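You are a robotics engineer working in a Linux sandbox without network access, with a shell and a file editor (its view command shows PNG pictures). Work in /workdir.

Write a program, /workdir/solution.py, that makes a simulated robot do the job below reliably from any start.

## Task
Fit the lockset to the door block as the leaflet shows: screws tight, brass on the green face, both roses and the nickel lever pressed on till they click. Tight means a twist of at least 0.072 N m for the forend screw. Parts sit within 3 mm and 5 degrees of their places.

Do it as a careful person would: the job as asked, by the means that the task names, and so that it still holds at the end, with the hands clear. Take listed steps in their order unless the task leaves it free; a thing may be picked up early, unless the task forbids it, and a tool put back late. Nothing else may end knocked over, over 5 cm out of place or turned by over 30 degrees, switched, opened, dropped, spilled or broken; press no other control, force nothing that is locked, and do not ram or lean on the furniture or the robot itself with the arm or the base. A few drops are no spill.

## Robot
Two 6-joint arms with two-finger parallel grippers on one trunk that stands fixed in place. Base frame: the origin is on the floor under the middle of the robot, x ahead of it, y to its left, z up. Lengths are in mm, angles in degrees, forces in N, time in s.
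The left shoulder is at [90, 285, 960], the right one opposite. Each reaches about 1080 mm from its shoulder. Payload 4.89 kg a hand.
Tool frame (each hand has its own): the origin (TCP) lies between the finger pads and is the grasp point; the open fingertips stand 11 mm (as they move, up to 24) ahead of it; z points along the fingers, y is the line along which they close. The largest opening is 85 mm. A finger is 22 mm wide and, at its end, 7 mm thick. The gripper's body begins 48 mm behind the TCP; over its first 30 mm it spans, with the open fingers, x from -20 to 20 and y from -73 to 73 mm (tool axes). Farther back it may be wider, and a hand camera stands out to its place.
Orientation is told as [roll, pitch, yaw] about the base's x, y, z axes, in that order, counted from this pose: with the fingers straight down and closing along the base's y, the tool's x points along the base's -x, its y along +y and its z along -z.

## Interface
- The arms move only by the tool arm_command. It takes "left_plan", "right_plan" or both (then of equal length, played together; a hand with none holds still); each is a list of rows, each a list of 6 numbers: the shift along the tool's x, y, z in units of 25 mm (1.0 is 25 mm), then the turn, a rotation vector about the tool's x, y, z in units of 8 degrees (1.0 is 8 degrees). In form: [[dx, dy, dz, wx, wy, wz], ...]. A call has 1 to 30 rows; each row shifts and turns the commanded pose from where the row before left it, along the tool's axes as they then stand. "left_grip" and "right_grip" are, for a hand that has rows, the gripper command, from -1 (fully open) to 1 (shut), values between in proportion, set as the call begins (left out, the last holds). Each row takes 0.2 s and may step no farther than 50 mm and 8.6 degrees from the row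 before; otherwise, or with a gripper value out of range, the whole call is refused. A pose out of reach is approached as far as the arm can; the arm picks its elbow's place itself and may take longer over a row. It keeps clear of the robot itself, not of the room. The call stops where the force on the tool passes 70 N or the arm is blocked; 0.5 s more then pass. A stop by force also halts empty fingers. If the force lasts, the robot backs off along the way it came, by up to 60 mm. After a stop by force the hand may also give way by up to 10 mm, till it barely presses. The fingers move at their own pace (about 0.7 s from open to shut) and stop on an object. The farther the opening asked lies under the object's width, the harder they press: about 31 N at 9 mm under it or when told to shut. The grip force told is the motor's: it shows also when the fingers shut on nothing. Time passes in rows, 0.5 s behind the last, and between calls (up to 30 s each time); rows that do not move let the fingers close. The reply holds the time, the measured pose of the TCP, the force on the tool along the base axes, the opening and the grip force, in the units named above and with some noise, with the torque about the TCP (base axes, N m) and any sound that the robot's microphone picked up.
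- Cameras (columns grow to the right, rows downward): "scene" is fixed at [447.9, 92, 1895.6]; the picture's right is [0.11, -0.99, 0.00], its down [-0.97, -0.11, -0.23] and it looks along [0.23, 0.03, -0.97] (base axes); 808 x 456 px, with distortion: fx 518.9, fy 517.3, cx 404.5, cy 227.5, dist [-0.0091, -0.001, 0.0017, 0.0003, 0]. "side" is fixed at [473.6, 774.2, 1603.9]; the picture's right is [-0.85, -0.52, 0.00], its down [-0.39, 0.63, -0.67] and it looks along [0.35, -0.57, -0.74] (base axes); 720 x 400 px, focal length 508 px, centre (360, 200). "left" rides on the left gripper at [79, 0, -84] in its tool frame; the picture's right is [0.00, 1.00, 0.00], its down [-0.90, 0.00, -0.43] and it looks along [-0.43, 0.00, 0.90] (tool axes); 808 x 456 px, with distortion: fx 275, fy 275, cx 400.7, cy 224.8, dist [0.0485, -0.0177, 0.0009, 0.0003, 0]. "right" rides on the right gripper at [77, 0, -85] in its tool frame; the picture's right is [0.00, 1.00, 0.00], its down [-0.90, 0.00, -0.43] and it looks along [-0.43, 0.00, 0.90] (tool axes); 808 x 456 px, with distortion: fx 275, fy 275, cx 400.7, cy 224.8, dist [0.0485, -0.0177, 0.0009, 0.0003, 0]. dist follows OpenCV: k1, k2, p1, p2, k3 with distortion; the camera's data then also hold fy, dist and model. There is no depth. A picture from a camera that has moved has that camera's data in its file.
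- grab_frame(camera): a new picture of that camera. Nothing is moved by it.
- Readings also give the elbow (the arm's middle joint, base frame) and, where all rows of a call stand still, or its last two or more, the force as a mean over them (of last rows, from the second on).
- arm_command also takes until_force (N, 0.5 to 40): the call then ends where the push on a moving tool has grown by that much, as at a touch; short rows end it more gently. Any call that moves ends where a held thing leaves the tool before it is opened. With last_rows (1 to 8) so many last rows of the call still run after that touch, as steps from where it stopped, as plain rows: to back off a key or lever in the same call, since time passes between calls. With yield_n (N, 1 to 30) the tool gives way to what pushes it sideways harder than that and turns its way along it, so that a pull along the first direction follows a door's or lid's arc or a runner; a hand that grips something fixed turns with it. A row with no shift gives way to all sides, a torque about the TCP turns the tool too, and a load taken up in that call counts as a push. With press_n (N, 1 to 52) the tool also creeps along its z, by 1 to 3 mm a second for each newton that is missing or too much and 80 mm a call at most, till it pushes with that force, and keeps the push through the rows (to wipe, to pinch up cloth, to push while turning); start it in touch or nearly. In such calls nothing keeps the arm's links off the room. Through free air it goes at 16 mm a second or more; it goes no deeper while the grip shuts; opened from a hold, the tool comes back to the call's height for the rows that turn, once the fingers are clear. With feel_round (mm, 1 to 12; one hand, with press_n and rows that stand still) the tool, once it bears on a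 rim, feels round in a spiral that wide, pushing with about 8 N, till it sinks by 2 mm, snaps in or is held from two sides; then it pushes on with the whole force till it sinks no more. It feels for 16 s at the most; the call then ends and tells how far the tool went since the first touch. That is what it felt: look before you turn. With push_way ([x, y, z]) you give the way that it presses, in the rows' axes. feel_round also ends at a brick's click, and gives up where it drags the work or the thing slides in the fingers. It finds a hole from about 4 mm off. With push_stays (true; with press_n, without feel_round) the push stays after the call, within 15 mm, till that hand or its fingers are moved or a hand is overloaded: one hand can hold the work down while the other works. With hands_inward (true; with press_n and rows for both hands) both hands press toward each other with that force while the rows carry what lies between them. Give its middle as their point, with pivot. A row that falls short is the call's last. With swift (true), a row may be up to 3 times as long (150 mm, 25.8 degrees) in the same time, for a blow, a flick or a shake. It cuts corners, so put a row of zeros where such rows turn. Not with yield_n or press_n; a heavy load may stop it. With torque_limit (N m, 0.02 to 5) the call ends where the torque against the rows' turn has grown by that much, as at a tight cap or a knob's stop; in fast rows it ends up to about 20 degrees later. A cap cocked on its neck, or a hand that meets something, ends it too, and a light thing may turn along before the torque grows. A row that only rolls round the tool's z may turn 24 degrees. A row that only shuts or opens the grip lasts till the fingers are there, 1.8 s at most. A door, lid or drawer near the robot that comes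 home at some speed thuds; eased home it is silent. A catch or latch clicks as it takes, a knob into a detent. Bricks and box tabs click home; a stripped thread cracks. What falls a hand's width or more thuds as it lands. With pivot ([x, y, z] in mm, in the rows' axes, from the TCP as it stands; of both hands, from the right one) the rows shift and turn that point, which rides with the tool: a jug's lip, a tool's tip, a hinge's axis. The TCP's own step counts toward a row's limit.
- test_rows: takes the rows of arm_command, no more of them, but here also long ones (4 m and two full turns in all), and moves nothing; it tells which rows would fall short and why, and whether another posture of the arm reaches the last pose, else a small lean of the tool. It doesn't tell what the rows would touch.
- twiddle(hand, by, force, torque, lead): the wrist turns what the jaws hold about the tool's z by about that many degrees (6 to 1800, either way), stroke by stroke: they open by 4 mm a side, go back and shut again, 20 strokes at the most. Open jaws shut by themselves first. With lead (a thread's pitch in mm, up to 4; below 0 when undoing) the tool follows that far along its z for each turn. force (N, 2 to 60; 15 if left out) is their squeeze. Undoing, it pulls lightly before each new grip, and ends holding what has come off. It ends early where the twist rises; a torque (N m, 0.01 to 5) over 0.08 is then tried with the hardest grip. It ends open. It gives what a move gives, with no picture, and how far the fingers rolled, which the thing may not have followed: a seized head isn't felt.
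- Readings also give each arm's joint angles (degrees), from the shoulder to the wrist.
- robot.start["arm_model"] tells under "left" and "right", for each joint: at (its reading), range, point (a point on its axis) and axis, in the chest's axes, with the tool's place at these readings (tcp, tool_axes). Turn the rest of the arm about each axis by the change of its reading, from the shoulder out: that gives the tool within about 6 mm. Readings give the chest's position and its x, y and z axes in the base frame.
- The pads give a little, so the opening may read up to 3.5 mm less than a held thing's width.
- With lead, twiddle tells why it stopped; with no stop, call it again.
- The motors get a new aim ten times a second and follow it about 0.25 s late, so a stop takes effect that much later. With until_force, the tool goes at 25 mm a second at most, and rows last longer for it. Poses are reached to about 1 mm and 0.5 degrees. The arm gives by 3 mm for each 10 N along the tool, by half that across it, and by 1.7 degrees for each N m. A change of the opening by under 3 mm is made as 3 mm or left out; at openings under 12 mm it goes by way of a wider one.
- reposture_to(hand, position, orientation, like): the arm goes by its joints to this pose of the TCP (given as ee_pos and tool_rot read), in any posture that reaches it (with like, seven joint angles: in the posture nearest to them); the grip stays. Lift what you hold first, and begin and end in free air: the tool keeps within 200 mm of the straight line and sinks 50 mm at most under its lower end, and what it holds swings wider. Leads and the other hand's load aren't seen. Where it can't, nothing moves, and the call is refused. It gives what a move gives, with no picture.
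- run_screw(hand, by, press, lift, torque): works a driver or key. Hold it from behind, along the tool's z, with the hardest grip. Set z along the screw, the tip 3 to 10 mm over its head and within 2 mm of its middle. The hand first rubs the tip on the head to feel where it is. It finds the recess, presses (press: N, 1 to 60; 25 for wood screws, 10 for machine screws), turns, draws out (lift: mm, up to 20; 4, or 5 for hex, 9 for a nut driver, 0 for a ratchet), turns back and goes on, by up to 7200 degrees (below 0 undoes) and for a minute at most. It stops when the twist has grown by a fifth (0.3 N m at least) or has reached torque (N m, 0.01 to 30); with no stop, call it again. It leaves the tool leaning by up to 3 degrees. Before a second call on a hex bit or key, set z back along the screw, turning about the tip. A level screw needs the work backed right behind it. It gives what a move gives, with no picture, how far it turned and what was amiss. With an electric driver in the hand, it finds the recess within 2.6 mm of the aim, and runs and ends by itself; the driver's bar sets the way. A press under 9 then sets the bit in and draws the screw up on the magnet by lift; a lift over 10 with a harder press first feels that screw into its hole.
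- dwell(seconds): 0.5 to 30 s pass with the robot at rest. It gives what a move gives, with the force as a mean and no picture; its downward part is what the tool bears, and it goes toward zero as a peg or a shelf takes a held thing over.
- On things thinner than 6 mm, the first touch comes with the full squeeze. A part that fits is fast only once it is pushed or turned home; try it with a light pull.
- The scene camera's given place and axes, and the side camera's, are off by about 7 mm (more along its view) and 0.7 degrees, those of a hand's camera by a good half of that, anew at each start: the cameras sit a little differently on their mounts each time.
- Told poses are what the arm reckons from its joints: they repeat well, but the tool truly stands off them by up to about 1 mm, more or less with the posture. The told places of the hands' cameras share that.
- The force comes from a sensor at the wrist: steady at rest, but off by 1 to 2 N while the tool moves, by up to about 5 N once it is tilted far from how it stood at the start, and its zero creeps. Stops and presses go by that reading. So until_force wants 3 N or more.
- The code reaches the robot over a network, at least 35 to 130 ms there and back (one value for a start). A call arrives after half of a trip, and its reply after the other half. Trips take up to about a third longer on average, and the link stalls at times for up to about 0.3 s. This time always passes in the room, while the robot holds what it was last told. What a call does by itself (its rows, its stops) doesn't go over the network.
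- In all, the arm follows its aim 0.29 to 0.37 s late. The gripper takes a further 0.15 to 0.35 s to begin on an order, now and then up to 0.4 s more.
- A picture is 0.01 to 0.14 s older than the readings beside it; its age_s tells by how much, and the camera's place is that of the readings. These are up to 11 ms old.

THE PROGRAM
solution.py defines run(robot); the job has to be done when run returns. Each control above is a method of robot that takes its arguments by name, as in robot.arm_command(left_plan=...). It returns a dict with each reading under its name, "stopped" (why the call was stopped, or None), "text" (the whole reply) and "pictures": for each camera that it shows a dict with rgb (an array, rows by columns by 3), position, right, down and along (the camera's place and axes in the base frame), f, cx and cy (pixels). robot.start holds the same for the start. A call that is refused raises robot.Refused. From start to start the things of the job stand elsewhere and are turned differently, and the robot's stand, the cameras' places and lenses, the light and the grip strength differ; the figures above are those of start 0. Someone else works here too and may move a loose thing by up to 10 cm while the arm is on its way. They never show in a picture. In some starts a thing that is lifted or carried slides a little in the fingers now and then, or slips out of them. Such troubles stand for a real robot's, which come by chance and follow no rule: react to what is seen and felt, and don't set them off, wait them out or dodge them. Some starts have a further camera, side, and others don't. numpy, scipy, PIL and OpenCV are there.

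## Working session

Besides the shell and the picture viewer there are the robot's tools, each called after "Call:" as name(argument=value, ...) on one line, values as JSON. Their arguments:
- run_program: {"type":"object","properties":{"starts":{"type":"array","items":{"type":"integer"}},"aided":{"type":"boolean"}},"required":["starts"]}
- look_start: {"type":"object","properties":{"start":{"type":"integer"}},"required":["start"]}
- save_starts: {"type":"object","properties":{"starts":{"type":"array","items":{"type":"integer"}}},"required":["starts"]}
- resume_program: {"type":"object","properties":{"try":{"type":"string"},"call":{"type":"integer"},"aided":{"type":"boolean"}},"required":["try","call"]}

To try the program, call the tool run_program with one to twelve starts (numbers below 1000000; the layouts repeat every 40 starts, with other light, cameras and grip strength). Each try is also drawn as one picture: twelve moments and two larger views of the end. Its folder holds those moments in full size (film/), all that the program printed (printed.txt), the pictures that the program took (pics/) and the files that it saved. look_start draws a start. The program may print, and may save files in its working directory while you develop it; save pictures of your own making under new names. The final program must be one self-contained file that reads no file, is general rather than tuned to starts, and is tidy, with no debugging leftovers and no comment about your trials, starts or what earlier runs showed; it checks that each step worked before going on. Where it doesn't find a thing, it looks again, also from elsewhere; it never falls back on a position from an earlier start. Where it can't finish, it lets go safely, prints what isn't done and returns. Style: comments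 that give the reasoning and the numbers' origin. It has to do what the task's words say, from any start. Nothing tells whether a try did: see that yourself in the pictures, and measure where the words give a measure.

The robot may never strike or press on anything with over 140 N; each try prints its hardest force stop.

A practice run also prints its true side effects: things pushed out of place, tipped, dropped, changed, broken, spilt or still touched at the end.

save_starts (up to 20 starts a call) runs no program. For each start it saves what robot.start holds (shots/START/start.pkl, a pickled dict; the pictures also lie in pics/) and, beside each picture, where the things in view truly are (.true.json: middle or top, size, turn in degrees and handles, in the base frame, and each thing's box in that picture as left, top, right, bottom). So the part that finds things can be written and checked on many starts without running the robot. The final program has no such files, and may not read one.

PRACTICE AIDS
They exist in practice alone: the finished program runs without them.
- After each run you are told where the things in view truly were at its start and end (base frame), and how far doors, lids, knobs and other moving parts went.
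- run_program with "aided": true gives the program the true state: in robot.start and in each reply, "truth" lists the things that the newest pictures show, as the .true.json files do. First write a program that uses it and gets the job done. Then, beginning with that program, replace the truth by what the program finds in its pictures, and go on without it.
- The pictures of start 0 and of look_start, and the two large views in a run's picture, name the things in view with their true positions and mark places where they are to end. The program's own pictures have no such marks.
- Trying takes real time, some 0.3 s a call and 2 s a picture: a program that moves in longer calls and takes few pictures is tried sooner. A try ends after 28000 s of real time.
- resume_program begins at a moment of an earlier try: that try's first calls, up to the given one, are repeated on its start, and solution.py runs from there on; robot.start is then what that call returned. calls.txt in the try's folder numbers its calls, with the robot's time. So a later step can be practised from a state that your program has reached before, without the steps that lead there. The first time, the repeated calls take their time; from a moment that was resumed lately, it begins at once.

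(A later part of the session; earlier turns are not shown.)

```bash
cd /workdir && cat src/p0_math.py src/p1_arm.py src/p2_parts.py
```

```text
import itertools
import math

import cv2
import numpy as np
from scipy.ndimage import maximum_filter
from scipy.sparse.csgraph import dijkstra
from scipy.spatial.distance import cdist
from scipy.spatial.transform import Rotation

HANDS = ("left", "right")
OTHER = {"left": "right", "right": "left"}
X, Y, Z = np.eye(3)


class Trouble(Exception):
    """A step did not work out; the caller may try it another way."""


# ---------------------------------------------------------------------------
# Poses are 4 x 4 matrices, in millimetres and degrees.
# ---------------------------------------------------------------------------

def unit(v):
    v = np.asarray(v, float)
    return v / np.maximum(np.linalg.norm(v, axis=-1, keepdims=True), 1e-9)


def shift(*v):
    pose = np.eye(4)
    pose[:3, 3] = v[0] if len(v) == 1 else v
    return pose


def turn(axis, degrees):
    pose = np.eye(4)
    pose[:3, :3] = Rotation.from_rotvec(unit(axis) * degrees, degrees=True).as_matrix()
    return pose


def frame(origin, z, x):
    """The pose at origin with this z axis, and its x axis as near to x as can be."""
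    z = unit(z)
    y = unit(np.cross(z, x))
    pose = shift(origin)
    pose[:3, :3] = np.array([np.cross(y, z), y, z]).T
    return pose


def inv(pose):
    return np.linalg.inv(pose)


def carry(pose, points):
    """Points given in a pose's own axes, in the axes that the pose is given in."""
    return np.asarray(points, float) @ np.swapaxes(pose[..., :3, :3], -1, -2) + (
        pose[..., None, :3, 3] if pose.ndim > 2 else pose[:3, 3])


def pose_of(step):
    """Six numbers (a shift, then a rotation vector) as a pose."""
    pose = shift(step[:3])
    pose[:3, :3] = Rotation.from_rotvec(step[3:], degrees=True).as_matrix()
    return pose


def step_of(pose):
    return np.r_[pose[:3, 3], Rotation.from_matrix(pose[:3, :3]).as_rotvec(degrees=True)]


def apart(a, b):
    """The distance and the angle between two poses."""
    step = step_of(inv(a) @ b)
    return np.linalg.norm(step[:3]), np.linalg.norm(step[3:])


def line(a, b, count):
    """count poses on the straight way from a (left out) to b."""
    step = step_of(inv(a) @ b)
    return np.array([a @ pose_of(step * k / count) for k in range(1, count + 1)])


class Solid:
    """A prism whose section is a rounded rectangle: a box, a round bar or an oval bar."""

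    def __init__(self, pose, size, corner=0.0):
        self.pose, self.size, self.corner = pose, np.asarray(size, float), corner

    def at(self, pose):
        return Solid(pose @ self.pose, self.size, self.corner)

    def balls(self):
        """Balls (x, y, z, radius) that about fill the prism."""
        radius = max(self.size.min() / 2, 4.0)
        free = np.maximum(self.size / 2 - radius, 0)
        grid = np.array(list(itertools.product(
            *[np.linspace(-f, f, 1 + math.ceil(f / max(radius * 0.8, 6))) for f in free])))
        if self.corner > radius:
            core = self.size[:2] / 2 - self.corner
            nearest = np.clip(grid[:, :2], -core, core)
            out = grid[:, :2] - nearest
            reach = np.minimum(np.linalg.norm(out, axis=1, keepdims=True), self.corner - radius)
            grid[:, :2] = nearest + unit(out) * reach
        return np.c_[carry(self.pose, grid), np.full(len(grid), radius)]


def box(x, y, z, corner=0.0):
    """The prism between these limits, with its upright edges rounded."""
    limits = np.array([x, y, z], float)
    return Solid(shift(limits.mean(1)), limits[:, 1] - limits[:, 0], corner)


def bar(a, b, diameter):
    a, b = np.asarray(a, float), np.asarray(b, float)
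    side = X if abs(unit(b - a)[0]) < 0.9 else Y
    return Solid(frame((a + b) / 2, b - a, side),
                 (diameter, diameter, np.linalg.norm(b - a)), diameter / 2)


class Solids:
    """Several solids, laid out so that many points can be tested at once."""

    def __init__(self, solids):
        back = np.array([inv(s.pose) for s in solids], np.float32)
        self.axes = [np.ascontiguousarray(back[:, k, :3].T) for k in range(3)]
        self.origin = [back[:, k, 3] for k in range(3)]
        self.corner = np.array([s.corner for s in solids], np.float32)
        self.half = np.array([s.size / 2 for s in solids], np.float32).T

    def distance(self, points):
        """The signed distance from each point to the nearest solid."""
        points = points.astype(np.float32)
        x, y, z = (np.abs(points @ self.axes[k] + self.origin[k]) - self.half[k] for k in range(3))
        x, y = x + self.corner, y + self.corner
        flat = (np.sqrt(np.maximum(x, 0) ** 2 + np.maximum(y, 0) ** 2)
                + np.minimum(np.maximum(x, y), 0) - self.corner)
        return (np.sqrt(np.maximum(flat, 0) ** 2 + np.maximum(z, 0) ** 2)
                + np.minimum(np.maximum(flat, z), 0)).min(-1)


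# ---------------------------------------------------------------------------
# The arms.  The lengths and ranges are those of robot.start["arm_model"]; the
# left arm is the mirror image of the right one.
# ---------------------------------------------------------------------------

ARM_BASE = np.array([60.0, -420.0, 960.0])
UPPER_ARM, FOREARM, WRIST_OUT, WRIST_ON, TOOL_LENGTH = 425.0, 392.0, 134.0, 100.0, 242.0
# The shoulder's ranges are cut to the space before the robot, and the fifth
# joint's so that the wrist keeps to one posture, well off its singularities.
JOINT_RANGE = np.array([[-75, 100], [-60, 112], [10, 160], [-63, 270], [12, 164], [-172, 172]], float)
TOOL_AT_ZERO = np.array([[-1.0, 0, 0], [0, 0, 1], [0, 1, 0]])
MIRROR = np.diag([1.0, -1, 1, 1])
TOOL_DOWN = np.diag([-1.0, 1, -1])


def spin(axis, radians):
    """Rotation matrices about one of the base's axes, for an array of angles."""
    i, j = (axis + 1) % 3, (axis + 2) % 3
    out = np.zeros(np.shape(radians) + (3, 3))
    out[..., axis, axis] = 1
    out[..., i, i] = out[..., j, j] = np.cos(radians)
    out[..., j, i] = np.sin(radians)
    out[..., i, j] = -np.sin(radians)
    return out


def forward(hand, joints):
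    """For rows of joint angles: the arm's seven corner points, and the tool's pose."""
    q = np.radians(np.atleast_2d(joints))
    axes = spin(2, q[:, 0])
    across = axes[:, :, 1]
    axes = axes @ spin(1, q[:, 1])
    elbow = ARM_BASE + UPPER_ARM * axes[:, :, 2]
    axes = axes @ spin(1, q[:, 2])
    wrist = elbow + FOREARM * axes[:, :, 2]
    axes = axes @ spin(1, -q[:, 3])
    last = wrist + WRIST_OUT * across + WRIST_ON * axes[:, :, 0]
    axes = axes @ spin(0, -q[:, 4])
    tool = np.tile(np.eye(4), (len(q), 1, 1))
    tool[:, :3, 3] = last + TOOL_LENGTH * axes[:, :, 1]
    tool[:, :3, :3] = axes @ spin(1, q[:, 5]) @ TOOL_AT_ZERO
    points = np.stack([ARM_BASE + 138 * across, elbow + 138 * across, elbow + 7 * across,
                       wrist + 7 * across, wrist + WRIST_OUT * across, last, tool[:, :3, 3]], 1)
    if hand == "left":
        return points * [1, -1, 1], MIRROR @ tool @ MIRROR
    return points, tool


def joints_for(hand, tool):
    """The joint angles for one or many tool poses; NaN where the arm is too short."""
    if hand == "left":
        tool = MIRROR @ tool @ MIRROR
    last = tool[..., :3, 3] - TOOL_LENGTH * tool[..., :3, 2] - ARM_BASE
    with np.errstate(invalid="ignore"):
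        radial = np.sqrt(last[..., 0] ** 2 + last[..., 1] ** 2 - WRIST_OUT ** 2)
        q1 = np.arctan2(last[..., 1], last[..., 0]) - np.arctan2(WRIST_OUT, radial)
        m = spin(2, -q1) @ tool[..., :3, :3] @ TOOL_AT_ZERO.T
        q5 = np.arccos(np.clip(m[..., 1, 1], -1, 1))
        pitch = np.arctan2(-m[..., 0, 1], -m[..., 2, 1])
        q6 = np.arctan2(-m[..., 1, 0], m[..., 1, 2])
        out, up = radial - WRIST_ON * np.cos(pitch), last[..., 2] + WRIST_ON * np.sin(pitch)
        q3 = np.arccos((out ** 2 + up ** 2 - UPPER_ARM ** 2 - FOREARM ** 2) / (2 * UPPER_ARM * FOREARM))
        q2 = np.arctan2(out, up) - np.arctan2(FOREARM * np.sin(q3), UPPER_ARM + FOREARM * np.cos(q3))
    joints = np.degrees(np.stack([q1, q2, q3, q2 + q3 - pitch, q5, q6], -1))
    joints[..., 3] = (joints[..., 3] + 76) % 360 - 76
    return joints


def leeway(joints):
    """Degrees left to the nearest end of a joint's range; negative out of reach."""
    room = np.minimum(joints - JOINT_RANGE[:, 0], JOINT_RANGE[:, 1] - joints).min(-1)
    return np.nan_to_num(room, nan=-99.0)


def link_balls():
    """Balls along the links, as weights of the corner points, and their radii."""
    weights, radii = [], []
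    for a, b, first, last, count, radius in (
            (0, 1, 0.15, 1.0, 7, 56), (2, 1, 0.15, 1.08, 3, 60), (2, 3, 0.12, 0.9, 8, 42),
            (3, 4, -0.15, 1.0, 5, 43), (4, 5, 0.4, 1.1, 3, 43), (5, 6, -0.08, 0.2, 3, 43)):
        for share in np.linspace(first, last, count):
            weights.append(np.eye(7)[a] * (1 - share) + np.eye(7)[b] * share)
            radii.append(radius)
    return np.array(weights), np.array(radii, float)


LINK_WEIGHTS, LINK_RADII = link_balls()
LONG_LINKS = 18  # so many of these balls make up the upper arm, the elbow and the forearm
FINGER_BALLS = 18  # so many of a hand's balls make up the two fingers' ends


def fingertip(opening):
    """How far the fingertips stand ahead of the TCP: they swing on links 57 mm long."""
    return 24.1 - 57 + math.sqrt(57 ** 2 - (opening / 2 - 6) ** 2)


def hand_balls(opening):
    """The gripper with its camera as balls (x, y, z, radius), in the tool's axes.

    Each radius includes the berth that this piece is to be given: next to none
    at the fingertips, more farther back, where an error of angle counts.
    """
    tip, half = fingertip(opening), opening / 2
    finger = [(x, half + 3.5, tip - 3.5, 3.5) for x in (-7.5, 0, 7.5)]
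    finger += [(x, half + 6.5, tip - back, 7) for x in (-4.5, 4.5) for back in (12, 22, 32)]
    finger += [(x, half + out, tip - 45, 11) for x in (-5, 5) for out in (10, 22)]
    outer = 52 + 0.14 * opening
    finger += [(0, (half + 22 + outer) / 2, (tip - 113) / 2, 19), (0, outer - 4, -74, 22)]
    balls = [(x, side * y, z, r) for x, y, z, r in finger for side in (-1, 1)]
    balls += [(0, y, -68, 24) for y in (-22, 0, 22)] + [(0, y, -98, 38) for y in (-20, 20)]
    balls += [(0, 0, -130, 47), (0, 0, -162, 48), (-40, 0, -104, 30), (55, 0, -108, 22), (88, 0, -98, 29)]
    return np.array(balls, float)


def hand_solids(opening):
    """What of the gripper can stand in a camera's line of sight."""
    tip, half = fingertip(opening), opening / 2
    solids = [box((-22, 22), (-66, 66), (-100, -46)), bar((0, 0, -260), (0, 0, -95), 80)]
    for side in (0, 180):
        solids += [s.at(turn(Z, side)) for s in (
            box((-11.5, 11.5), (half - 0.3, half + 8), (tip - 38, tip + 0.5)),
            box((-11.5, 11.5), (half + 6, half + 14), (tip - 38, tip - 5)),
            box((-16, 16), (half, half + 36), (-50, tip - 36)))]
    return solids


# ---------------------------------------------------------------------------
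# The things.  Sizes were measured in close pictures from the hand cameras.
# The door's axes: origin in the middle of its upper edge, x along that edge
# from the cylinder's hole toward the spindle's, y out of the green face, z up.
# Every part's axes are laid so that it goes home along its own -z.
# ---------------------------------------------------------------------------

TABLE = 720.0
DOOR_HEIGHT = 180.0
FACE = 22.0                    # half the door's thickness
SPINDLE = np.array([30.0, 0.0, -57.0])
OVAL = np.array([-27.5, 0.0, -57.0])
SCREW_HOLES = (68.0, -68.0)
PLATE, ROSE = 7.0, 10.0        # heights of a rose's base plate and of the rose

DOOR = [box((-120, 120), (-FACE, FACE), (-110, 0)), box((-85, 85), (-FACE, FACE), (-168, -110)),
        box((-100, 100), (-50, 50), (-180, -168)),
        box((56, 84), (-46, 46), (-168, -130)), box((-84, -56), (-46, 46), (-168, -130)),
        bar(SPINDLE - (FACE + PLATE) * Y, SPINDLE + (FACE + PLATE) * Y, 43)]
LOCK = [box((-80, 80), (-11, 11), (-3, 0)), box((-54, 54), (-6.5, 6.5), (-78.5, -3)),
        box((-44, -12), (-5, 5), (0, 18)), box((20, 40), (-5, 5), (0, 11))]
SCREW = [bar((0, 0, -4), (0, 0, 0), 8.8), bar((0, 0, -24), (0, 0, -4), 4.2)]
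ROSE_SHAPE = [bar((0, 0, 0), (0, 0, ROSE), 52)]
CYLINDER = [box((-15, 15), (-8.75, 8.75), (-46, 0), 8.75), box((-19, 19), (-12.7, 12.7), (0, 3), 12.7),
            box((-13, 13), (-5, 5), (10, 28))]
LEVER = [bar((-9.5, 0, 46), (100.5, 0, 46), 19), bar((0, 0, 0), (0, 0, 46), 18)]
SPINDLE_BAR = box((-4, 4), (-4, 4), (-86.5, 0))


class Grasp:
    """A way to hold a part: the tool's pose in the part's axes."""

    def __init__(self, point, closing, approach, tilt, depth, width, fits=True, spare=12, cost=0.0):
        """The pads meet the part at point, and reach depth past it along approach.

        Tilted about the closing line, they do so with one corner, and the point
        lies as far inside the pad's end as inside its side.  fits tells whether
        the part can be put home in this grasp.
        """
        sine, cosine = abs(math.sin(math.radians(tilt))), math.cos(math.radians(tilt))
        inside = min(depth / (sine + cosine), 11) if tilt else 11
        ahead = (depth - inside * sine) / cosine
        self.pose = (frame(point, approach, np.cross(closing, approach)) @ turn(Y, tilt)
                     @ shift(np.sign(tilt) * (11 - inside), 0, ahead - fingertip(width)))
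        self.width, self.opening = width, min(width + spare, 85)
        self.fits, self.tilt, self.cost = fits, tilt, cost + abs(tilt) / 40
        self.tag = (tuple(point), tuple(closing), tuple(np.round(approach, 1)), tilt)  # DEV


class Part:
    """A loose part: its shape, the ways to hold it, its place on the door, and where it is now."""

    def __init__(self, name, solids, grasps, turns, home, stroke):
        self.name, self.solids, self.home, self.stroke = name, solids, home, stroke
        self.twins = np.array([turn(Z, 360 * k / turns) for k in range(turns)])  # turns that change nothing
        self.balls = np.concatenate([s.balls() for s in solids])
        own = Solids(solids)
        self.grasps = [g for g in grasps if all(
            (own.distance(carry(g.pose @ shift(0, 0, -back), balls[:, :3])) > balls[:, 3] - 0.6).all()
            for back, balls in ((0, hand_balls(g.width + 2)), (0, hand_balls(g.opening)),
                                (15, hand_balls(g.opening)), (30, hand_balls(g.opening))))]
        self.pose = None    # in the base frame; in the tool's axes while a hand holds it
        self.hand = self.grasp = None
        self.fitted = False
        self.lift, self.pass_on, self.fitters = 30.0, 0.0, HANDS


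def lever_grasps():
    # Flat on the corner, the pads square the lever up and push right behind its neck.
    grasps = [Grasp((0, 0, 40), side * Y, turn(Y, angle)[:3, 0], 0, 14, 19, spare=16)
              for side in (-1, 1) for angle in (0, 20, 40, 60, 80)]
    for a, b in itertools.product((-1, 1), repeat=2):
        grasps += [Grasp((0, 0, 22), a * X, b * Y, tilt, 8, 18, fits=False) for tilt in (-30, 0, 30)]
        grasps += [Grasp((along, 0, 46), a * closing, b * approach, tilt, 8.5, 19, fits=False)
                   for along in (40, 65) for closing, approach in ((Z, Y), (Y, Z))
                   for tilt in (-45, -25, 0, 25, 45)]
    return grasps


def make_parts():
    """The parts in the order in which the leaflet fits them."""
    def on_face(place, side, height, x):
        return frame(place + side * (FACE + height) * Y, side * Y, x)

    def rose(name, side):
        # The fingertips stay 3.5 mm off the rose's back, or they meet the door before it snaps.
        grasps = [Grasp((0, 0, 7), Y, -Z, tilt, 3.5, 52) for tilt in (-50, -35, -20, 0, 20, 35, 50)]
        grasps += [Grasp((0, 0, 5), X, Z, tilt, 4, 52, fits=False) for tilt in (-40, -20, 0, 20, 40)]
        return Part(name, ROSE_SHAPE, grasps, 24, on_face(SPINDLE, side, 0, Z), 11)

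    def lever(name, side, solids, stroke):
        return Part(name, solids, lever_grasps(), 1, on_face(SPINDLE, side, ROSE, -Z), stroke)

    cylinder = [Grasp((0, 0, 22), X, -Z, tilt, 11, 27) for tilt in (-55, -40, -20, 0, 20, 40, 55)]
    return [
        rose("nickel rose", -1),
        Part("thumbturn cylinder", CYLINDER, cylinder, 2, on_face(OVAL, -1, 0, X), 50),
        rose("brass rose", 1),
        lever("brass lever", 1, LEVER + [SPINDLE_BAR], 91),
        lever("nickel lever", -1, LEVER, 27)]
```

```bash
cd /workdir && cat src/p4_motion.py src/p5_plan.py
```

```text
# ---------------------------------------------------------------------------
# Moving without touching anything.
# ---------------------------------------------------------------------------

# The trunk and the beam that bears the arms, and the table as an endless slab.
FIXED = [bar((0, 0, 0), (0, 0, 1050), 400), box((-150, 180), (-500, 500), (700, 900)),
         box((250, 3000), (-3000, 3000), (0, TABLE))]
JOINT_COST = np.array([1.6, 1.6, 1.2, 0.8, 0.8, 0.5])  # about how far a degree moves things


def arm_balls(hand, joints, tool_balls):
    """Centres (for each row of joints) and radii of the balls of an arm and its hand."""
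    points, tool = forward(hand, joints)
    return (np.concatenate([LINK_WEIGHTS @ points, carry(tool, tool_balls[:, :3])], 1),
            np.r_[LINK_RADII + 8, tool_balls[:, 3]])


class Space:
    """What one arm, with these balls riding on its tool, has to keep clear of."""

    def __init__(self, hand, tool_balls, solids, other=None):
        self.hand, self.tool_balls, self.solids, self.other = hand, tool_balls, Solids(solids), other

    def clearance(self, joints, grasping=False):
        """The narrowest gap for each row of joint angles; negative where it touches.

        In a grasp the fingers are placed far more exactly than the rest, so their gaps
        then count several times over.
        """
        centres, radii = arm_balls(self.hand, joints, self.tool_balls)
        first = 7  # the upper arm stays far from everything but the other arm
        gaps = self.solids.distance(centres[:, first:]) - radii[first:]
        if grasping:
            gaps[:, len(LINK_RADII) - first:][:, :FINGER_BALLS] *= 10
        gap = gaps.min(1)
        riding = len(LINK_RADII)
        own = np.linalg.norm(centres[:, riding:, None] - centres[:, None, 2:LONG_LINKS:2], axis=-1)
        gap = np.minimum(gap, (own - radii[riding:, None] - radii[2:LONG_LINKS:2]).min((1, 2)) + 10)
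        if self.other is not None:
            between = cdist(centres.reshape(-1, 3), self.other[:, :3]) - self.other[:, 3]
            gap = np.minimum(gap, (between.min(1).reshape(len(centres), -1) - radii).min(1))
        return gap

    def route(self, start, goal, berth=18.0):
        """Joint angles to pass through from start to goal, or None.

        The shortest way through a cloud of postures is sought, and its legs are
        only tested when they come up.  The berth narrows toward the two ends as
        far as these themselves are hemmed in.
        """
        ends = np.array([start, goal])
        end_gap, end_tool = self.clearance(ends), forward(self.hand, ends)[1]

        def free(joints):
            away = cdist(forward(self.hand, joints)[1][:, :3, 3], end_tool[:, :3, 3])
            return self.clearance(joints) >= np.minimum(berth, (end_gap - 1.5 + 0.15 * away).min(1))

        def leg_free(a, b):
            count = math.ceil(np.abs((b - a) * JOINT_COST).max() / 2.0) + 2
            return free(np.linspace(a, b, count)).all()

        if leg_free(start, goal):
            return ends
        rng = np.random.default_rng(0)
        lifted = joints_for(self.hand, np.array([
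            shift(-inward, 0, up) @ tool @ shift(0, 0, -back) for tool in end_tool
            for up, back, inward in ((0, 50, 0), (60, 0, 0), (60, 50, 20), (130, 0, 30),
                                     (130, 60, 60), (220, 40, 120), (60, 120, 100))]))
        for spread in (12, 30):
            cloud = start + rng.uniform(-0.1, 1.1, (150, 6)) * (goal - start) + rng.normal(0, spread, (150, 6))
            nodes = np.r_[lifted, cloud - [0, 10, 0, 0, 0, 0]]
            nodes = nodes[leeway(nodes) > 0]
            nodes = np.r_[ends, nodes[free(nodes)]]
            cost = cdist(nodes * JOINT_COST, nodes * JOINT_COST) + 3
            tested = set()
            for _ in range(250):
                length, before = dijkstra(cost, indices=0, return_predecessors=True)
                if not np.isfinite(length[1]):
                    break
                path = [1]
                while path[0]:
                    path.insert(0, before[path[0]])
                for a, b in zip(path, path[1:]):
                    if (a, b) not in tested and not leg_free(nodes[a], nodes[b]):
                        cost[a, b] = cost[b, a] = 0
                        break
                    tested.add((a, b))
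                else:
                    return nodes[path]
        return None


class Arms:
    """The robot's controls, in poses."""

    def __init__(self, robot):
        self.robot, self.now = robot, robot.start

    def call(self, control, **arguments):
        try:
            reply = getattr(self.robot, control)(**arguments)
        except self.robot.Refused as refusal:
            raise Trouble(f"the robot refused {control}: {refusal}") from refusal
        self.now = {**self.now, **reply}
        return reply

    def tool(self, hand):
        pose = shift(self.now[hand + "_ee_pos"])
        pose[:3, :3] = Rotation.from_euler("xyz", self.now[hand + "_tool_rot"], degrees=True).as_matrix() @ TOOL_DOWN
        return pose

    def joints(self, hand):
        return np.delete(np.array(self.now[hand + "_joint angles"], float), 2)

    def opening(self, hand):
        return self.now[hand + "_opening"]

    def force(self, hand):
        return np.array(self.now[hand + "_contact_force"], float)

    def play(self, hand, poses, opening=None, still=1, **options):
        """Send the tool through these poses, one row each.  Returns why it stopped, or None."""
        poses = [self.tool(hand), *poses]
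        rows = [(step_of(inv(a) @ b) / [25, 25, 25, 8, 8, 8]).tolist() for a, b in zip(poses, poses[1:])]
        rows += [[0.0] * 6] * still
        if opening is not None:
            options[hand + "_grip"] = float(np.clip(1 - 2 * opening / 85, -1, 1))
        for first in range(0, len(rows), 30):
            stopped = self.call("arm_command", **{hand + "_plan": rows[first:first + 30]}, **options)["stopped"]
            if stopped:
                return stopped
        return None

    def grip(self, hand, opening):
        self.play(hand, [], opening)
        return self.opening(hand)

    def straight(self, hand, pose, step=20.0, **options):
        distance, angle = apart(self.tool(hand), pose)
        count = max(1, math.ceil(distance / step), math.ceil(angle / 6))
        return self.play(hand, line(self.tool(hand), pose, count), **options)

    def follow(self, hand, path, opening=None):
        """Go through these joint angles, in rows as long as the robot takes them."""
        poses = []
        start = joints_for(hand, self.tool(hand))
        for a, b in zip([start, *path[1:-1]], path[1:]):
            count = max(1, math.ceil(np.abs(b - a).max() / 8))
            while True:
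                leg = forward(hand, np.linspace(a, b, count + 1))[1]
                steps = np.array([apart(p, q) for p, q in zip(leg, leg[1:])])
                excess = (steps / [45, 8]).max()
                if excess <= 1:
                    break
                count = math.ceil(count * excess)
            poses += list(leg[1:])
        return self.play(hand, poses, opening, still=2)


# ---------------------------------------------------------------------------
# Choosing hands and grasps.  A pose's "ease" is the smaller of the degrees left
# to a joint's end and a like figure for the gap to the nearest obstacle.
# ---------------------------------------------------------------------------

EASY = 22.0       # more ease than this is no better
BACK = 40.0       # how far behind a grasp the straight approach begins
NO_WAY = -99.0
PARKED = {hand: frame((430, side * 520, 1090), -Z, -X) for hand, side in zip(HANDS, (1, -1))}


class Cell(Arms):
    """The arms among the things on the table."""

    def __init__(self, robot):
        super().__init__(robot)
        self.parts = make_parts()
        self.door = None
        self.fixtures = []

    def held(self, hand):
        return next((part for part in self.parts if part.hand == hand), None)

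    def where(self, part):
        return self.tool(part.hand) @ part.pose if part.hand else part.pose

    def solids(self, but=None):
        """Everything that stands still.  Loose parts count 2 mm larger all round."""
        solids = FIXED + self.fixtures + ([] if self.door is None else [s.at(self.door) for s in DOOR])
        for part in self.parts:
            if part is not but and part.pose is not None and not part.hand:
                more = 0 if part.fitted else 2
                solids += [Solid(part.pose @ s.pose, s.size + 2 * more, s.corner + more) for s in part.solids]
        return solids

    def riding(self, hand, opening=None):
        """The balls of a hand and of what it holds, in the tool's axes."""
        balls, part = hand_balls(self.opening(hand) if opening is None else opening), self.held(hand)
        if part:
            balls = np.r_[balls, np.c_[carry(part.pose, part.balls[:, :3]), part.balls[:, 3]]]
        return balls

    def bulk(self, hand, joints=None):
        """The balls of a whole arm, in the base frame."""
        centres, radii = arm_balls(hand, self.joints(hand) if joints is None else joints, self.riding(hand))
        return np.c_[centres[0], radii]

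    def move(self, hand, tool, opening=None):
        """Take a hand to a pose by a free way; the other one makes room if it can and must."""
        goal, other = joints_for(hand, tool), OTHER[hand]
        if leeway(goal) < -2:
            raise Trouble(f"a pose is out of the {hand} arm's reach")
        balls = self.riding(hand)
        if opening is not None:
            balls = np.r_[balls, hand_balls(opening)[:FINGER_BALLS + 12]]
        for last_try in (False, True):
            space = Space(hand, balls, self.solids(), self.bulk(other))
            path = space.route(self.joints(hand), goal) if space.clearance(goal)[0] > -3 else None
            if path is not None:
                break
            if last_try or apart(self.tool(other), PARKED[other])[0] < 30 or tool is PARKED[hand]:
                raise Trouble(f"there is no free way for the {hand} hand")
            self.move(other, PARKED[other])
        stopped = self.follow(hand, path, opening)
        if stopped:
            raise Trouble(f"the {hand} hand was stopped on its way: {stopped}")

    def ease(self, hand, ways, opening, solids, other=None):
        """The ease of each of many ways; a way is a row of tool poses that are passed in turn."""
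        joints = joints_for(hand, ways)
        ease = np.minimum(leeway(joints).min(1), EASY)
        ease[np.nan_to_num(np.abs(np.diff(joints, axis=1))).max((1, 2), initial=0) > 35] = NO_WAY
        space = Space(hand, hand_balls(opening), solids, other)
        for k in range(ways.shape[1]):
            left = np.flatnonzero(ease > 0)
            if len(left):
                gap = space.clearance(joints[left, k], grasping=True)
                ease[left] = np.minimum(ease[left], np.where(gap > 0, 4 + 2 * gap, NO_WAY))
        return np.where(ease > 0, ease, NO_WAY)

    def pick_ease(self, hand, part, grasp, poses):
        """The ease of taking a part in this grasp from each of these poses."""
        tools = poses @ grasp.pose
        ways = np.stack([tools, tools @ shift(0, 0, -BACK / 2), tools @ shift(0, 0, -BACK),
                         shift(0, 0, part.lift) @ tools], 1)
        return self.ease(hand, ways, grasp.opening, self.solids(but=part))

    def fit_ease(self, hand, part, grasp_pose, opening):
        """The ease of putting a held part home, for each of its twin poses there."""
        homes = self.door @ part.home @ part.twins
        ways = np.stack([homes @ grasp_pose @ shift(0, 0, -BACK), homes @ grasp_pose] + [
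            homes @ shift(0, 0, out) @ grasp_pose for out in (part.stroke / 2, part.stroke + 20)], 1)
        return self.ease(hand, ways, opening, self.solids(but=part))

    def meetings(self, part):
        """Many poses at which a part might pass from hand to hand: over the table, and low."""
        rng, count = np.random.default_rng(1), 1500
        poses = np.tile(np.eye(4), (count, 1, 1))
        poses[:, :3, :3] = Rotation.random(count, random_state=1).as_matrix()
        poses[:, :3, 3] = rng.uniform((560, -120, 880), (700, 160, 1040), (count, 3))
        return poses @ shift(-part.balls[:, :3].mean(0))

    def meeting(self, part, hands, grasps, grasp_poses):
        """The best of these poses for a giver and a taker, with its ease."""
        poses = self.meetings(part)
        tools = [poses @ pose for pose in grasp_poses]
        ways = [np.stack([tool, tool @ shift(0, 0, -BACK)], 1) for tool in tools]
        rough = np.min([leeway(joints_for(hand, way)).min(1) for hand, way in zip(hands, ways)], 0)
        solids, best = self.solids(but=part), (NO_WAY, None)
        for k in np.argsort(-(np.minimum(rough, EASY + 5) - 0.03 * poses[:, 2, 3]))[:25]:
            if rough[k] <= max(best[0], 0) or best[0] > EASY - 4:
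                continue
            ease = EASY
            for me, it in ((0, 1), (1, 0)):
                centres, radii = arm_balls(hands[it], joints_for(hands[it], tools[it][k]), np.zeros((0, 4)))
                ease = min(ease, self.ease(hands[me], ways[me][k:k + 1], grasps[me].opening, solids,
                                           np.c_[centres[0], radii])[0])
            balls = carry(poses[k], part.balls[:, :3])
            if ease > best[0] and Solids(solids).distance(balls).min() > 45:
                best = ease, poses[k]
        return best

    @staticmethod
    def agree(a, b):
        """Whether two hands can hold a part in these grasps at once, and come and go."""
        for me, it in ((a, b), (b, a)):
            still, moving = hand_balls(it.width), hand_balls(me.opening)
            for back in (0, BACK / 2, BACK):
                gaps = cdist(carry(me.pose @ shift(0, 0, -back), moving[:, :3]), carry(it.pose, still[:, :3]))
                if (gaps - moving[:, 3:] - still[:, 3]).min() < 3:
                    return False
        return True

    def chain(self, part):
        """The best row of (hand, grasp, pose) steps that ends in a grasp fit to put the part home.

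        The first step takes it from where it lies, or tells how it is held already; each
        further step is a handover at that pose.  Returns the chain's worth, and the chain.
        """
        first, last = {}, {}
        for hand, grasp in itertools.product(HANDS, part.grasps):
            if part.hand:
                if hand == part.hand and grasp is part.grasp:
                    first[hand, grasp] = EASY, self.where(part)
            else:
                ease = self.pick_ease(hand, part, grasp, part.pose @ part.twins)
                if ease.max() > 0:
                    first[hand, grasp] = ease.max(), part.pose @ part.twins[ease.argmax()]
            if grasp.fits and hand in part.fitters:
                ease = self.fit_ease(hand, part, grasp.pose, grasp.opening).max()
                if ease > 0:
                    last[hand, grasp] = ease

        # Each handover is a chance to drop the part, and costs about half of all the ease there is.
        chains = [((a,), min(first[a][0], last[a])) for a in first if a in last]
        if max([ease for _, ease in chains], default=0) < EASY / 2 + part.pass_on:
            pairs = {(a, b) for a, b in itertools.combinations(part.grasps, 2) if self.agree(a, b)}
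            pairs |= {(b, a) for a, b in pairs}
            for a, c in itertools.product(first, last):
                ease = min(first[a][0], last[c])
                if a[0] != c[0]:
                    chains += [((a, c), ease)] * ((a[1], c[1]) in pairs)
                else:
                    chains += [((a, (OTHER[a[0]], b), c), ease) for b in part.grasps
                               if (a[1], b) in pairs and (b, c[1]) in pairs]

        def worth(steps, ease):
            return ease - 9 * (len(steps) - 1) - sum(grasp.cost for _, grasp in steps)

        best, met = (-math.inf, None), {}
        for steps, ease in sorted(chains, key=lambda chain: -worth(*chain)):
            if worth(steps, ease) <= best[0] + 1 or (len(met) > 40 and best[1]) or len(met) > 200:
                break
            poses = [first[steps[0]][1]]
            for a, b in zip(steps, steps[1:]):
                if (a, b) not in met:
                    met[a, b] = self.meeting(part, (a[0], b[0]), (a[1], b[1]), (a[1].pose, b[1].pose))
                ease = min(ease, met[a, b][0])
                poses.append(met[a, b][1])
            if ease > 0 and worth(steps, ease) > best[0]:
                best = worth(steps, ease), [(*step, pose) for step, pose in zip(steps, poses)]
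        return best
```

```bash
cd /workdir && cat src/e_x.py src/e_5.py src/e_7.py src/e_1.py src/e_3.py; ls tmp dev; cat tmp/mont.py tmp/last.sh; cat tmp/ba0.py; cat tmp/ortho.py
```

```text
np.set_printoptions(precision=1,suppress=True,linewidth=200)
import pickle,time
class Ex(Cell):
    def rep(s,h,tag,T=None):
        keys=('time','left_','right_','chest','left j','right j','pictures','truth')
        ex=' | '.join(l for l in s.now['text'].split('\n') if not l.startswith(keys))
        ex=ex.replace('the force on the tool changed by as much as was asked; the commanded pose now lies on the row\'s line, as far along as the tool got','TOUCH')
        print(tag,h[0],s.tool(h)[:3,3],'' if T is None else ('err',step_of(s.tool(h)@inv(T))[3:],s.tool(h)[:3,3]-T[:3,3]),'F',s.force(h),'op',s.opening(h),'t',s.now['time'],ex)
    def shot(s,cam,name):
        r=s.call('grab_frame',camera=cam); pickle.dump(r,open(name+'.pkl','wb'))
    def truth(s,*names):
        for t in s.now.get('truth',[]):
            if any(n in t['name'] for n in names): print('   TRUE',t['name'],t['centre'],t['yaw'],t['tilt'])
    def fine(s,h,T):
        s.straight(h,T,still=2)
        for i in range(2):
            if apart(s.tool(h),T)[0]<0.25: break
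            s.straight(h,T,still=2)
        s.rep(h,'fine',T)
def balls_of(solids,T): return np.concatenate([x.at(T).balls() for x in solids])
D0=shift(770.7,130.6,900)
def lever_pose(c,yaw,brass):
    hx=turn(Z,yaw)[:3,0]; oz=turn(Z,yaw+(90 if brass else -90))[:3,0]
    return frame([c[0],c[1],729.4],oz,hx)@shift(-45.5,0,15.5 if brass else -27.75)

def setup0(b,done=()):
    b.door=D0; b.fixtures=[x.at(D0) for x in LOCK]+[box((-75,75),(-30,30),(0,44)).at(shift(842,338,720)@turn(Z,11)),box((652,708),(-125,25),(720,738)),box((870,970),(-300,-90),(720,950)),box((1000,1200),(50,600),(720,1000))]
    P={'thumbturn cylinder':shift(620,72,766)@turn(Z,247),'brass rose':shift(661,219,720),'nickel rose':shift(882,12,720),'brass lever':lever_pose((664,379),12,1),'nickel lever':lever_pose((690,-228),-52,0)}
    for p in b.parts:
        p.pose=P[p.name]
        if p.name in done: p.pose=D0@p.home; p.fitted=True
    return {p.name:p for p in b.parts}
def show(ch):
    print('worth',ch[0])
    for h,g,P in ch[1] or []: print('  ',h,[np.array(x,float).tolist() for x in g.tag],P[:3,3],joints_for(h,P@g.pose))
def believe(b,p):
    c={'brass lever':(45.5,0,-15.5),'nickel lever':(45.5,0,27.75),'thumbturn cylinder':(0,0,-9)}.get(p.name,(0,0,5)); W=b.where(p)
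    print('   believed',carry(W,c),'x',W[:3,0].round(2).tolist(),'z',W[:3,2].round(2).tolist()); b.truth(p.name)
def take(b,p,h,g,P):
    T=P@g.pose; b.move(h,T@shift(0,0,-BACK),g.opening); b.straight(h,T@shift(0,0,-6)); b.fine(h,T); b.grip(h,0); b.rep(h,'grip')
    return inv(b.tool(h))@P
def fetch(b,p):
    ch=b.chain(p); show(ch); h,g,P=ch[1][0]
    if not p.hand:
        p.pose=take(b,p,h,g,P); p.hand,p.grasp=h,g; p.pose[1,3]=inv(g.pose)[1,3]
        b.straight(h,shift(0,0,40)@b.tool(h),still=3); b.rep(h,'lift'); b.shot(h,p.name.replace(' ','_')+'_up'); believe(b,p)
    for k,(h2,g2,Q) in enumerate(ch[1][1:]):
        b.move(h,Q@inv(p.pose)); b.rep(h,'offer'); b.shot(h,p.name.replace(' ','_')+'_offer%d'%k); believe(b,p)
        W=b.where(p); b.move(h2,W@g2.pose@shift(0,0,-BACK),g2.opening); b.shot(h2,p.name.replace(' ','_')+'_see%d'%k)
        new=take(b,p,h2,g2,W); b.rep(h,'giver'); b.grip(h,g.opening); b.straight(h,b.tool(h)@shift(0,0,-BACK)); b.rep(h,'off')
        p.hand,p.grasp,p.pose=h2,g2,new; h,g=h2,g2; b.shot(h,p.name.replace(' ','_')+'_got%d'%k); b.rep(h,'got'); believe(b,p)
def insert(b,p,force=6):
    h=p.hand; e=b.fit_ease(h,p,inv(p.pose),p.grasp.opening); G=b.door@p.home@p.twins[e.argmax()]; out=inv(p.pose)
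    b.move(h,G@shift(0,0,p.stroke+20)@out); b.fine(h,G@shift(0,0,p.stroke)@out); b.shot(h,p.name.replace(' ','_')+'_at'); believe(b,p)
    b.straight(h,G@shift(0,0,-4)@out,step=4,until_force=force); b.rep(h,'touch'); print('   rel',step_of(inv(G)@b.where(p))); b.shot(h,p.name.replace(' ','_')+'_touch'); believe(b,p)
    return G
def release(b,p,G):
    h=p.hand; b.grip(h,p.grasp.opening); b.straight(h,b.tool(h)@shift(0,0,-BACK)); p.hand=None; p.pose=G; p.fitted=True; b.rep(h,'released'); b.shot(h,p.name.replace(' ','_')+'_done'); b.truth(p.name)
def pusher(b,h,side):
    S=b.door@frame(SPINDLE+side*(FACE+ROSE+55.5)*Y,side*Y,Z)
    R=S@frame((0,0,0),-Z,-X)@turn(Y,45)
    if R[2,2]>0: R=S@frame((0,0,0),-Z,-X)@turn(Y,-45)
    for flip in (0,180):
        T=R@turn(Z,flip); c=carry(T,[[11,0,fingertip(0)],[-11,0,fingertip(0)]]); k=(c@S[:3,2]).argmin(); T=shift(S[:3,3]-c[k])@T
        print(joints_for(h,T))
        if leeway(joints_for(h,T))>10: return T,S[:3,2]
def run(robot):
    b=Ex(robot); P=setup0(b,['nickel rose','brass rose','thumbturn cylinder','brass lever']); b.door=shift(770.5,130.6,900)
    p=P['nickel lever']; p.grasp=[g for g in p.grasps if g.fits and g.tag[1][1]<0 and g.tag[2][0]==0.8][0]; p.pose=inv(p.grasp.pose); h=p.hand='right'
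    G=b.door@p.home
    b.play(h,[],still=4,press_n=12,feel_round=3,push_way=list(-p.pose[:3,2])); b.rep(h,'feel'); print('   rel',step_of(inv(G)@b.where(p)),b.force('left'))
    b.straight(h,shift(Y*25)@b.tool(h),step=3,until_force=10); b.rep(h,'on'); print('   rel',step_of(inv(G)@b.where(p)),b.force('left')); b.truth('lever')
    b.grip(h,35); b.straight(h,b.tool(h)@shift(0,0,-BACK)); p.hand=None; p.pose=G; p.fitted=True; b.shot(h,'rel'); b.truth('lever'); print(b.force('left'))
    TR,nr=pusher(b,'right',-1); b.move('right',shift(nr*20)@TR,0)
    b.straight('right',shift(-nr*10)@TR,step=3,until_force=3); b.rep('right','touch',TR); b.truth('lever'); print(b.force('left'))
    b.play(h,[],still=6,press_n=36,push_way=list(b.tool(h)[:3,:3].T@Y)); b.rep(h,'press',TR); print(b.force('left')); b.truth('lever')
    b.straight(h,shift(nr*30)@b.tool(h)); b.rep(h,'back',TR); print(b.force('left'))
    b.straight('left',shift(Y*30)@b.tool('left')); b.rep('left','back'); b.shot(h,'e'); b.truth('lever')
SURVEY=[((690,450),0,-15),((790,470),-80,-12),((790,290),70,0),((690,130),-10,-15),((770,170),-70,-10)]
def survey_pose(h,xy,yaw,tilt):
    T=frame((*xy,1050),-Z,-X)@turn(Z,-yaw)@turn(Y,tilt)
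    return T if h=='left' else MIRROR@T@MIRROR
def run(robot):
    b=Ex(robot); b.parts=[]; b.fixtures=[box((520,1500),(-1000,1000),(720,990))]
    out=[]; truth={}
    for h in HANDS:
        b.move(OTHER[h],PARKED[OTHER[h]])
        for v in SURVEY:
            b.move(h,survey_pose(h,*v),85); r=b.call('grab_frame',camera=h); out.append((h,r['pictures'][h],b.tool(h),b.joints(OTHER[h])))
            for t in r['truth']:
                if 'screw'!=t['name'][-5:] or all(np.linalg.norm(np.subtract(t['centre'],u['centre']))>3 for u in truth.get(t['name'],[])): truth[t['name']]=truth.get(t['name'],[])*(t['name']=='forend screw')+[t]
    pickle.dump((out,truth),open('survey.pkl','wb'))
    b.grip(h,0); print('grip',b.now[h+'_grip_force'])
def rose(b,h,key,name,P,G,tilt):
    g=Grasp((0,0,6),Y,-Z,tilt,4.5,52)
    c=[P@turn(Z,a)@g.pose for a in range(0,360,10)]; i,s=best(b,h,c,64,world(key)); T=c[i]; print('pick',i,s)
    b.move(h,T@shift(0,0,-40),world(),64); b.straight(h,shift(0,0,8)@T); b.fine(h,T); b.grip(h,0); b.rep(h,'grip')
    inh=inv(b.tool(h))@P@turn(Z,i*10); inh[1,3]=0
    b.straight(h,shift(0,0,50)@T); b.shot(h,key+'_up'); b.truth(name); print('believed',carry(b.tool(h)@inh,[0,0,5]))
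    c=[G@turn(Z,a)@inv(inh) for a in range(0,360,10)]; i,s=best(b,h,c,52,world(key)); G=G@turn(Z,i*10); print('place',i,s)
    held=balls_of(ROSE_SHAPE,inh)
    b.move(h,G@shift(0,0,40)@inv(inh),world(key),held=held); b.fine(h,G@shift(0,0,11)@inv(inh)); b.shot(h,key+'_at'); b.truth(name)
    rel=lambda: print('   rel',step_of(inv(G)@b.tool(h)@inh))
    b.straight(h,G@shift(0,0,-3)@inv(inh),step=2,until_force=4); b.rep(h,'touch'); rel(); b.shot(h,key+'_touch'); b.truth(name)
    b.play(h,[],still=10,press_n=25,feel_round=3,push_way=list(-inh[:3,2])); b.rep(h,'press'); rel(); print([k for k in b.now if not k.startswith(('left','right'))]); b.shot(h,key+'_press'); b.truth(name)
    b.grip(h,64); b.rep(h,'open'); b.straight(h,b.tool(h)@shift(0,0,-50)); b.rep(h,'back'); b.shot(h,key+'_done'); b.truth(name)
    W0[key]=[x.at(G) for x in ROSE_SHAPE]
def run(robot):
    b=Ex(robot)
    b.straight('left',shift(0,0,80)@b.tool('left')); b.move('left',frame([560,400,1050],-Z,-X),world(),85)
    rose(b,'right','nr','nickel rose',shift(882,12,720),D0@frame(SPINDLE-FACE*Y,-Y,Z),-35)
    h='right'; P=shift(620,72,766)@turn(Z,247); G=D0@frame(OVAL-FACE*Y,-Y,X)
    g=Grasp((0,0,22),X,-Z,-40,13,26)
    c=[P@turn(Z,a)@g.pose for a in (0,180)]; i,s=best(b,h,c,38,world('cyl')); T=c[i]; print('pick',i,s)
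    b.move(h,T@shift(0,0,-50),world(),38); b.fine(h,T); b.grip(h,0); b.rep(h,'grip')
    inh=inv(b.tool(h))@P@turn(Z,i*180); inh[1,3]=0
    b.straight(h,shift(0,0,50)@T); b.shot(h,'c_up'); b.truth('thumb'); print('believed',carry(b.tool(h)@inh,[0,0,-9]))
    c=[G@turn(Z,a)@inv(inh) for a in (0,180)]; i,s=best(b,h,c,26,world('cyl')); G=G@turn(Z,i*180); print('place',i,s)
    b.move(h,G@shift(0,0,80)@inv(inh),world('cyl'),held=balls_of(CYLINDER,inh)); b.fine(h,G@shift(0,0,50)@inv(inh)); b.shot(h,'c_at'); b.truth('thumb')
    rel=lambda: print('   rel',step_of(inv(G)@b.tool(h)@inh))
    b.straight(h,G@shift(0,0,-3)@inv(inh),step=3,until_force=5); b.rep(h,'touch'); rel(); b.shot(h,'c_touch'); b.truth('thumb')
    b.play(h,[],still=10,press_n=15,feel_round=3,push_way=list(-inh[:3,2])); b.rep(h,'press'); rel(); b.shot(h,'c_press'); b.truth('thumb')
def run(robot):
    b=Ex(robot); P=setup0(b,['nickel rose','brass rose','thumbturn cylinder']); b.door=shift(770.5,130.6,900)
    p=P['brass lever']; p.grasp=[g for g in p.grasps if g.fits and g.tag[1][1]<0 and g.tag[2][0]==1][0]; p.pose=inv(p.grasp.pose); h=p.hand='left'
    G=b.door@p.home; out=inv(p.pose)
    for roll in (50,-50): print(roll,joints_for(h,G@shift(0,0,111)@turn(Z,roll)@out))
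    roll=50 if (G@turn(Z,50))[0,0]>0 else -50
    at=lambda o,r=0: G@shift(0,0,o)@turn(Z,r)@out
    def rel(t): b.rep(h,t); print('   rel',step_of(inv(G)@b.where(p))); believe(b,p)
    b.move(h,at(111,roll)); b.fine(h,at(91,roll)); b.shot(h,'at'); believe(b,p)
    b.straight(h,at(67,roll),step=4,until_force=5); rel('in1')
    b.play(h,[at(67,r) for r in np.linspace(roll,0,9)[1:]],still=2); b.fine(h,at(67)); rel('rolled'); b.shot(h,'rolled')
    b.straight(h,at(-4),step=4,until_force=6); rel('in2'); b.shot(h,'in2')
    if step_of(inv(G)@b.where(p))[2]>3:
        b.play(h,[],still=10,press_n=12,feel_round=3,push_way=list(-p.pose[:3,2])); rel('feel')
        b.straight(h,shift(-G[:3,2]*70)@b.tool(h),step=4,until_force=10); rel('in3')
dev:
base0.py
base1.py
base2.py
e1.py
kin.py

tmp:
a.png
ba0.py
cal0.pkl
kin0.py
last.sh
lib0.py
m1.py
meas.py
mont.py
ortho.py
sheet0.jpg
sheet1.jpg
sheet2.jpg
sheet3.jpg
stats.py
t1.py
t2.py
import sys,cv2,pickle,numpy as np
def load(f):
    if f.endswith('.pkl'):
        r=pickle.load(open(f,'rb'))
        if 'pictures' in r: r=list(r['pictures'].values())[0]
        return r['rgb'][:,:,::-1].copy()
    return cv2.imread(f)
def mont(files,crop=None,scale=1.0,cols=2,out='/workdir/tmp/a.png'):
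    ims=[]
    for f in files:
        im=load(f)
        if crop: im=im[crop[1]:crop[3],crop[0]:crop[2]]
        im=cv2.resize(im,None,fx=scale,fy=scale,interpolation=cv2.INTER_CUBIC if scale>1 else cv2.INTER_AREA)
        cv2.putText(im,f.split('/')[-1][:-4],(4,16),0,0.55,(255,0,255),1)
        ims.append(im)
    H=max(i.shape[0] for i in ims);W=max(i.shape[1] for i in ims)
    ims=[cv2.copyMakeBorder(i,0,H-i.shape[0],0,W-i.shape[1],0) for i in ims]
    while len(ims)%cols: ims.append(ims[0]*0)
    cv2.imwrite(out,np.vstack([np.hstack(ims[i:i+cols]) for i in range(0,len(ims),cols)]))
if __name__=='__main__':
    crop=None if sys.argv[1]=='-' else [int(x) for x in sys.argv[1].split(',')]
    mont(sys.argv[4:],crop,float(sys.argv[2]),int(sys.argv[3]))
d=$(ls -d /workdir/runs/*/ | tail -1); echo $d; cut -c1-${1:-260} $d/printed.txt | tail -${2:-40}
from meas import *
from scipy.optimize import least_squares
import sys
def proj(p,X,c):
    R=np.array([p['right'],p['down'],p['along']]).T
    x=(np.atleast_2d(X)-p['position']-R@c[3:])@(R@Rot.from_rotvec(np.radians(c[:3])).as_matrix())
    return cv2.projectPoints(x,np.zeros(3),np.zeros(3),K(p),p['dist'])[0][:,0]
def blob(p,uv,rad,win=14):
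    g=cv2.cvtColor(p['rgb'],cv2.COLOR_RGB2GRAY).astype(np.float32)
    d=cv2.GaussianBlur(g,(0,0),rad*1.6)-cv2.GaussianBlur(g,(0,0),rad*0.6)
    u,v=np.round(uv).astype(int)
    if not(win+8<u<800-win and win+8<v<448-win): return None
    w=d[v-win:v+win+1,u-win:u+win+1];j,i=np.unravel_index(w.argmax(),w.shape);u+=i-win;v+=j-win
    r=int(rad*1.7+1);s=g[v-r:v+r+1,u-r:u+r+1];lo=s.min();hi=np.percentile(s,75)
    if hi-lo<60: return None
    m=np.clip(((hi-s)/(hi-lo)-0.3)/0.4,0,1);yy,xx=np.mgrid[-r:r+1,-r:r+1]
    return np.array([u+(m*xx).sum()/m.sum(),v+(m*yy).sum()/m.sum()])
X0=np.array([[694.,133,897],[830,133,897],[680,-35,738],[680,5,738]])
out={}
for h,names in (('left',['dl0','dl1','dl2','dl3','dl4','dl5','dl6','dl7','dl8']),('right',['dr0','dr1','dr2','dr3','dr4','dr5','dr6','nl0','nl1','cy1','cy2'])):
    V=[L(n,'008_start0') for n in names];obs=[]
    for k,p in enumerate(V):
        for i,X in enumerate(X0):
            d=np.linalg.norm(X-p['position'])
            if (p['position']-X)[2]/d<0.5 or (X-p['position'])@p['along']<50: continue
            b=blob(p,proj(p,X,np.zeros(6))[0],2.4*275/d)
            if b is not None: obs.append((k,i,b))
    def res(x): return np.concatenate([proj(V[k],x[6:].reshape(-1,3)[i],x[:6])[0]-b for k,i,b in obs]+[x[:3]/2,x[3:6]/20,(x[8::3]-[896.5,896.5,738,738])*2])
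    r=least_squares(res,np.r_[np.zeros(6),X0.ravel()],loss='cauchy',f_scale=0.7)
    np.set_printoptions(precision=2)
    print(h,r.x[:6],'\n',r.x[6:].reshape(-1,3))
    out[h]=r.x[:6]
pickle.dump(out,open('cal0.pkl','wb'))
from meas import *
CAL=pickle.load(open('/workdir/tmp/cal0.pkl','rb'))
def proj(p,X,c):
    R=np.array([p['right'],p['down'],p['along']]).T
    x=(np.atleast_2d(X)-p['position']-R@c[3:])@(R@Rot.from_rotvec(np.radians(c[:3])).as_matrix())
    a=x[:,:2]/x[:,2:];r2=(a**2).sum(1,keepdims=True);k=p['dist']
    b=a*(1+k[0]*r2+k[1]*r2*r2)+2*a[:,:1]*a[:,1:]*[k[2],k[3]]+(r2+2*a*a)*[k[3],k[2]]
    return b*[p['f'],p['fy']]+[p['cx'],p['cy']]
def ortho(p,h,o,eu,ev,ur,vr,s=5,tick=10):
    u=np.arange(ur[0]*s,ur[1]*s)/s;v=np.arange(vr[1]*s,vr[0]*s,-1)/s
    U,V=np.meshgrid(u,v);X=np.array(o)+U.reshape(-1,1)*np.array(eu)+V.reshape(-1,1)*np.array(ev)
    uv=proj(p,X,CAL[h]).reshape(*U.shape,2).astype(np.float32)
    im=cv2.remap(p['rgb'][:,:,::-1].copy(),uv[...,0],uv[...,1],cv2.INTER_CUBIC)
    for a in range(-300,300,tick):
        x=int((a-ur[0])*s)
        for b in range(-300,300,tick):
            y=int((vr[1]-b)*s);cv2.circle(im,(x,y),1,(0,0,255) if a and b else (255,0,0),-1)
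        if a%(2*tick)==0:
            cv2.putText(im,str(a),(x-8,12),0,0.4,(255,0,255),1);cv2.putText(im,str(a),(0,int((vr[1]-a)*s)+4),0,0.4,(255,0,255),1)
    return im
def stack(ims,out='/workdir/tmp/a.png',ax=0):
    W=max(i.shape[1-ax] for i in ims)
    ims=[cv2.copyMakeBorder(i,0,4 if ax==0 else W-i.shape[0],0,W-i.shape[1] if ax==0 else 4,0) for i in ims]
    im=np.concatenate(ims,ax)
    if out: cv2.imwrite(out,im)
    return im
```

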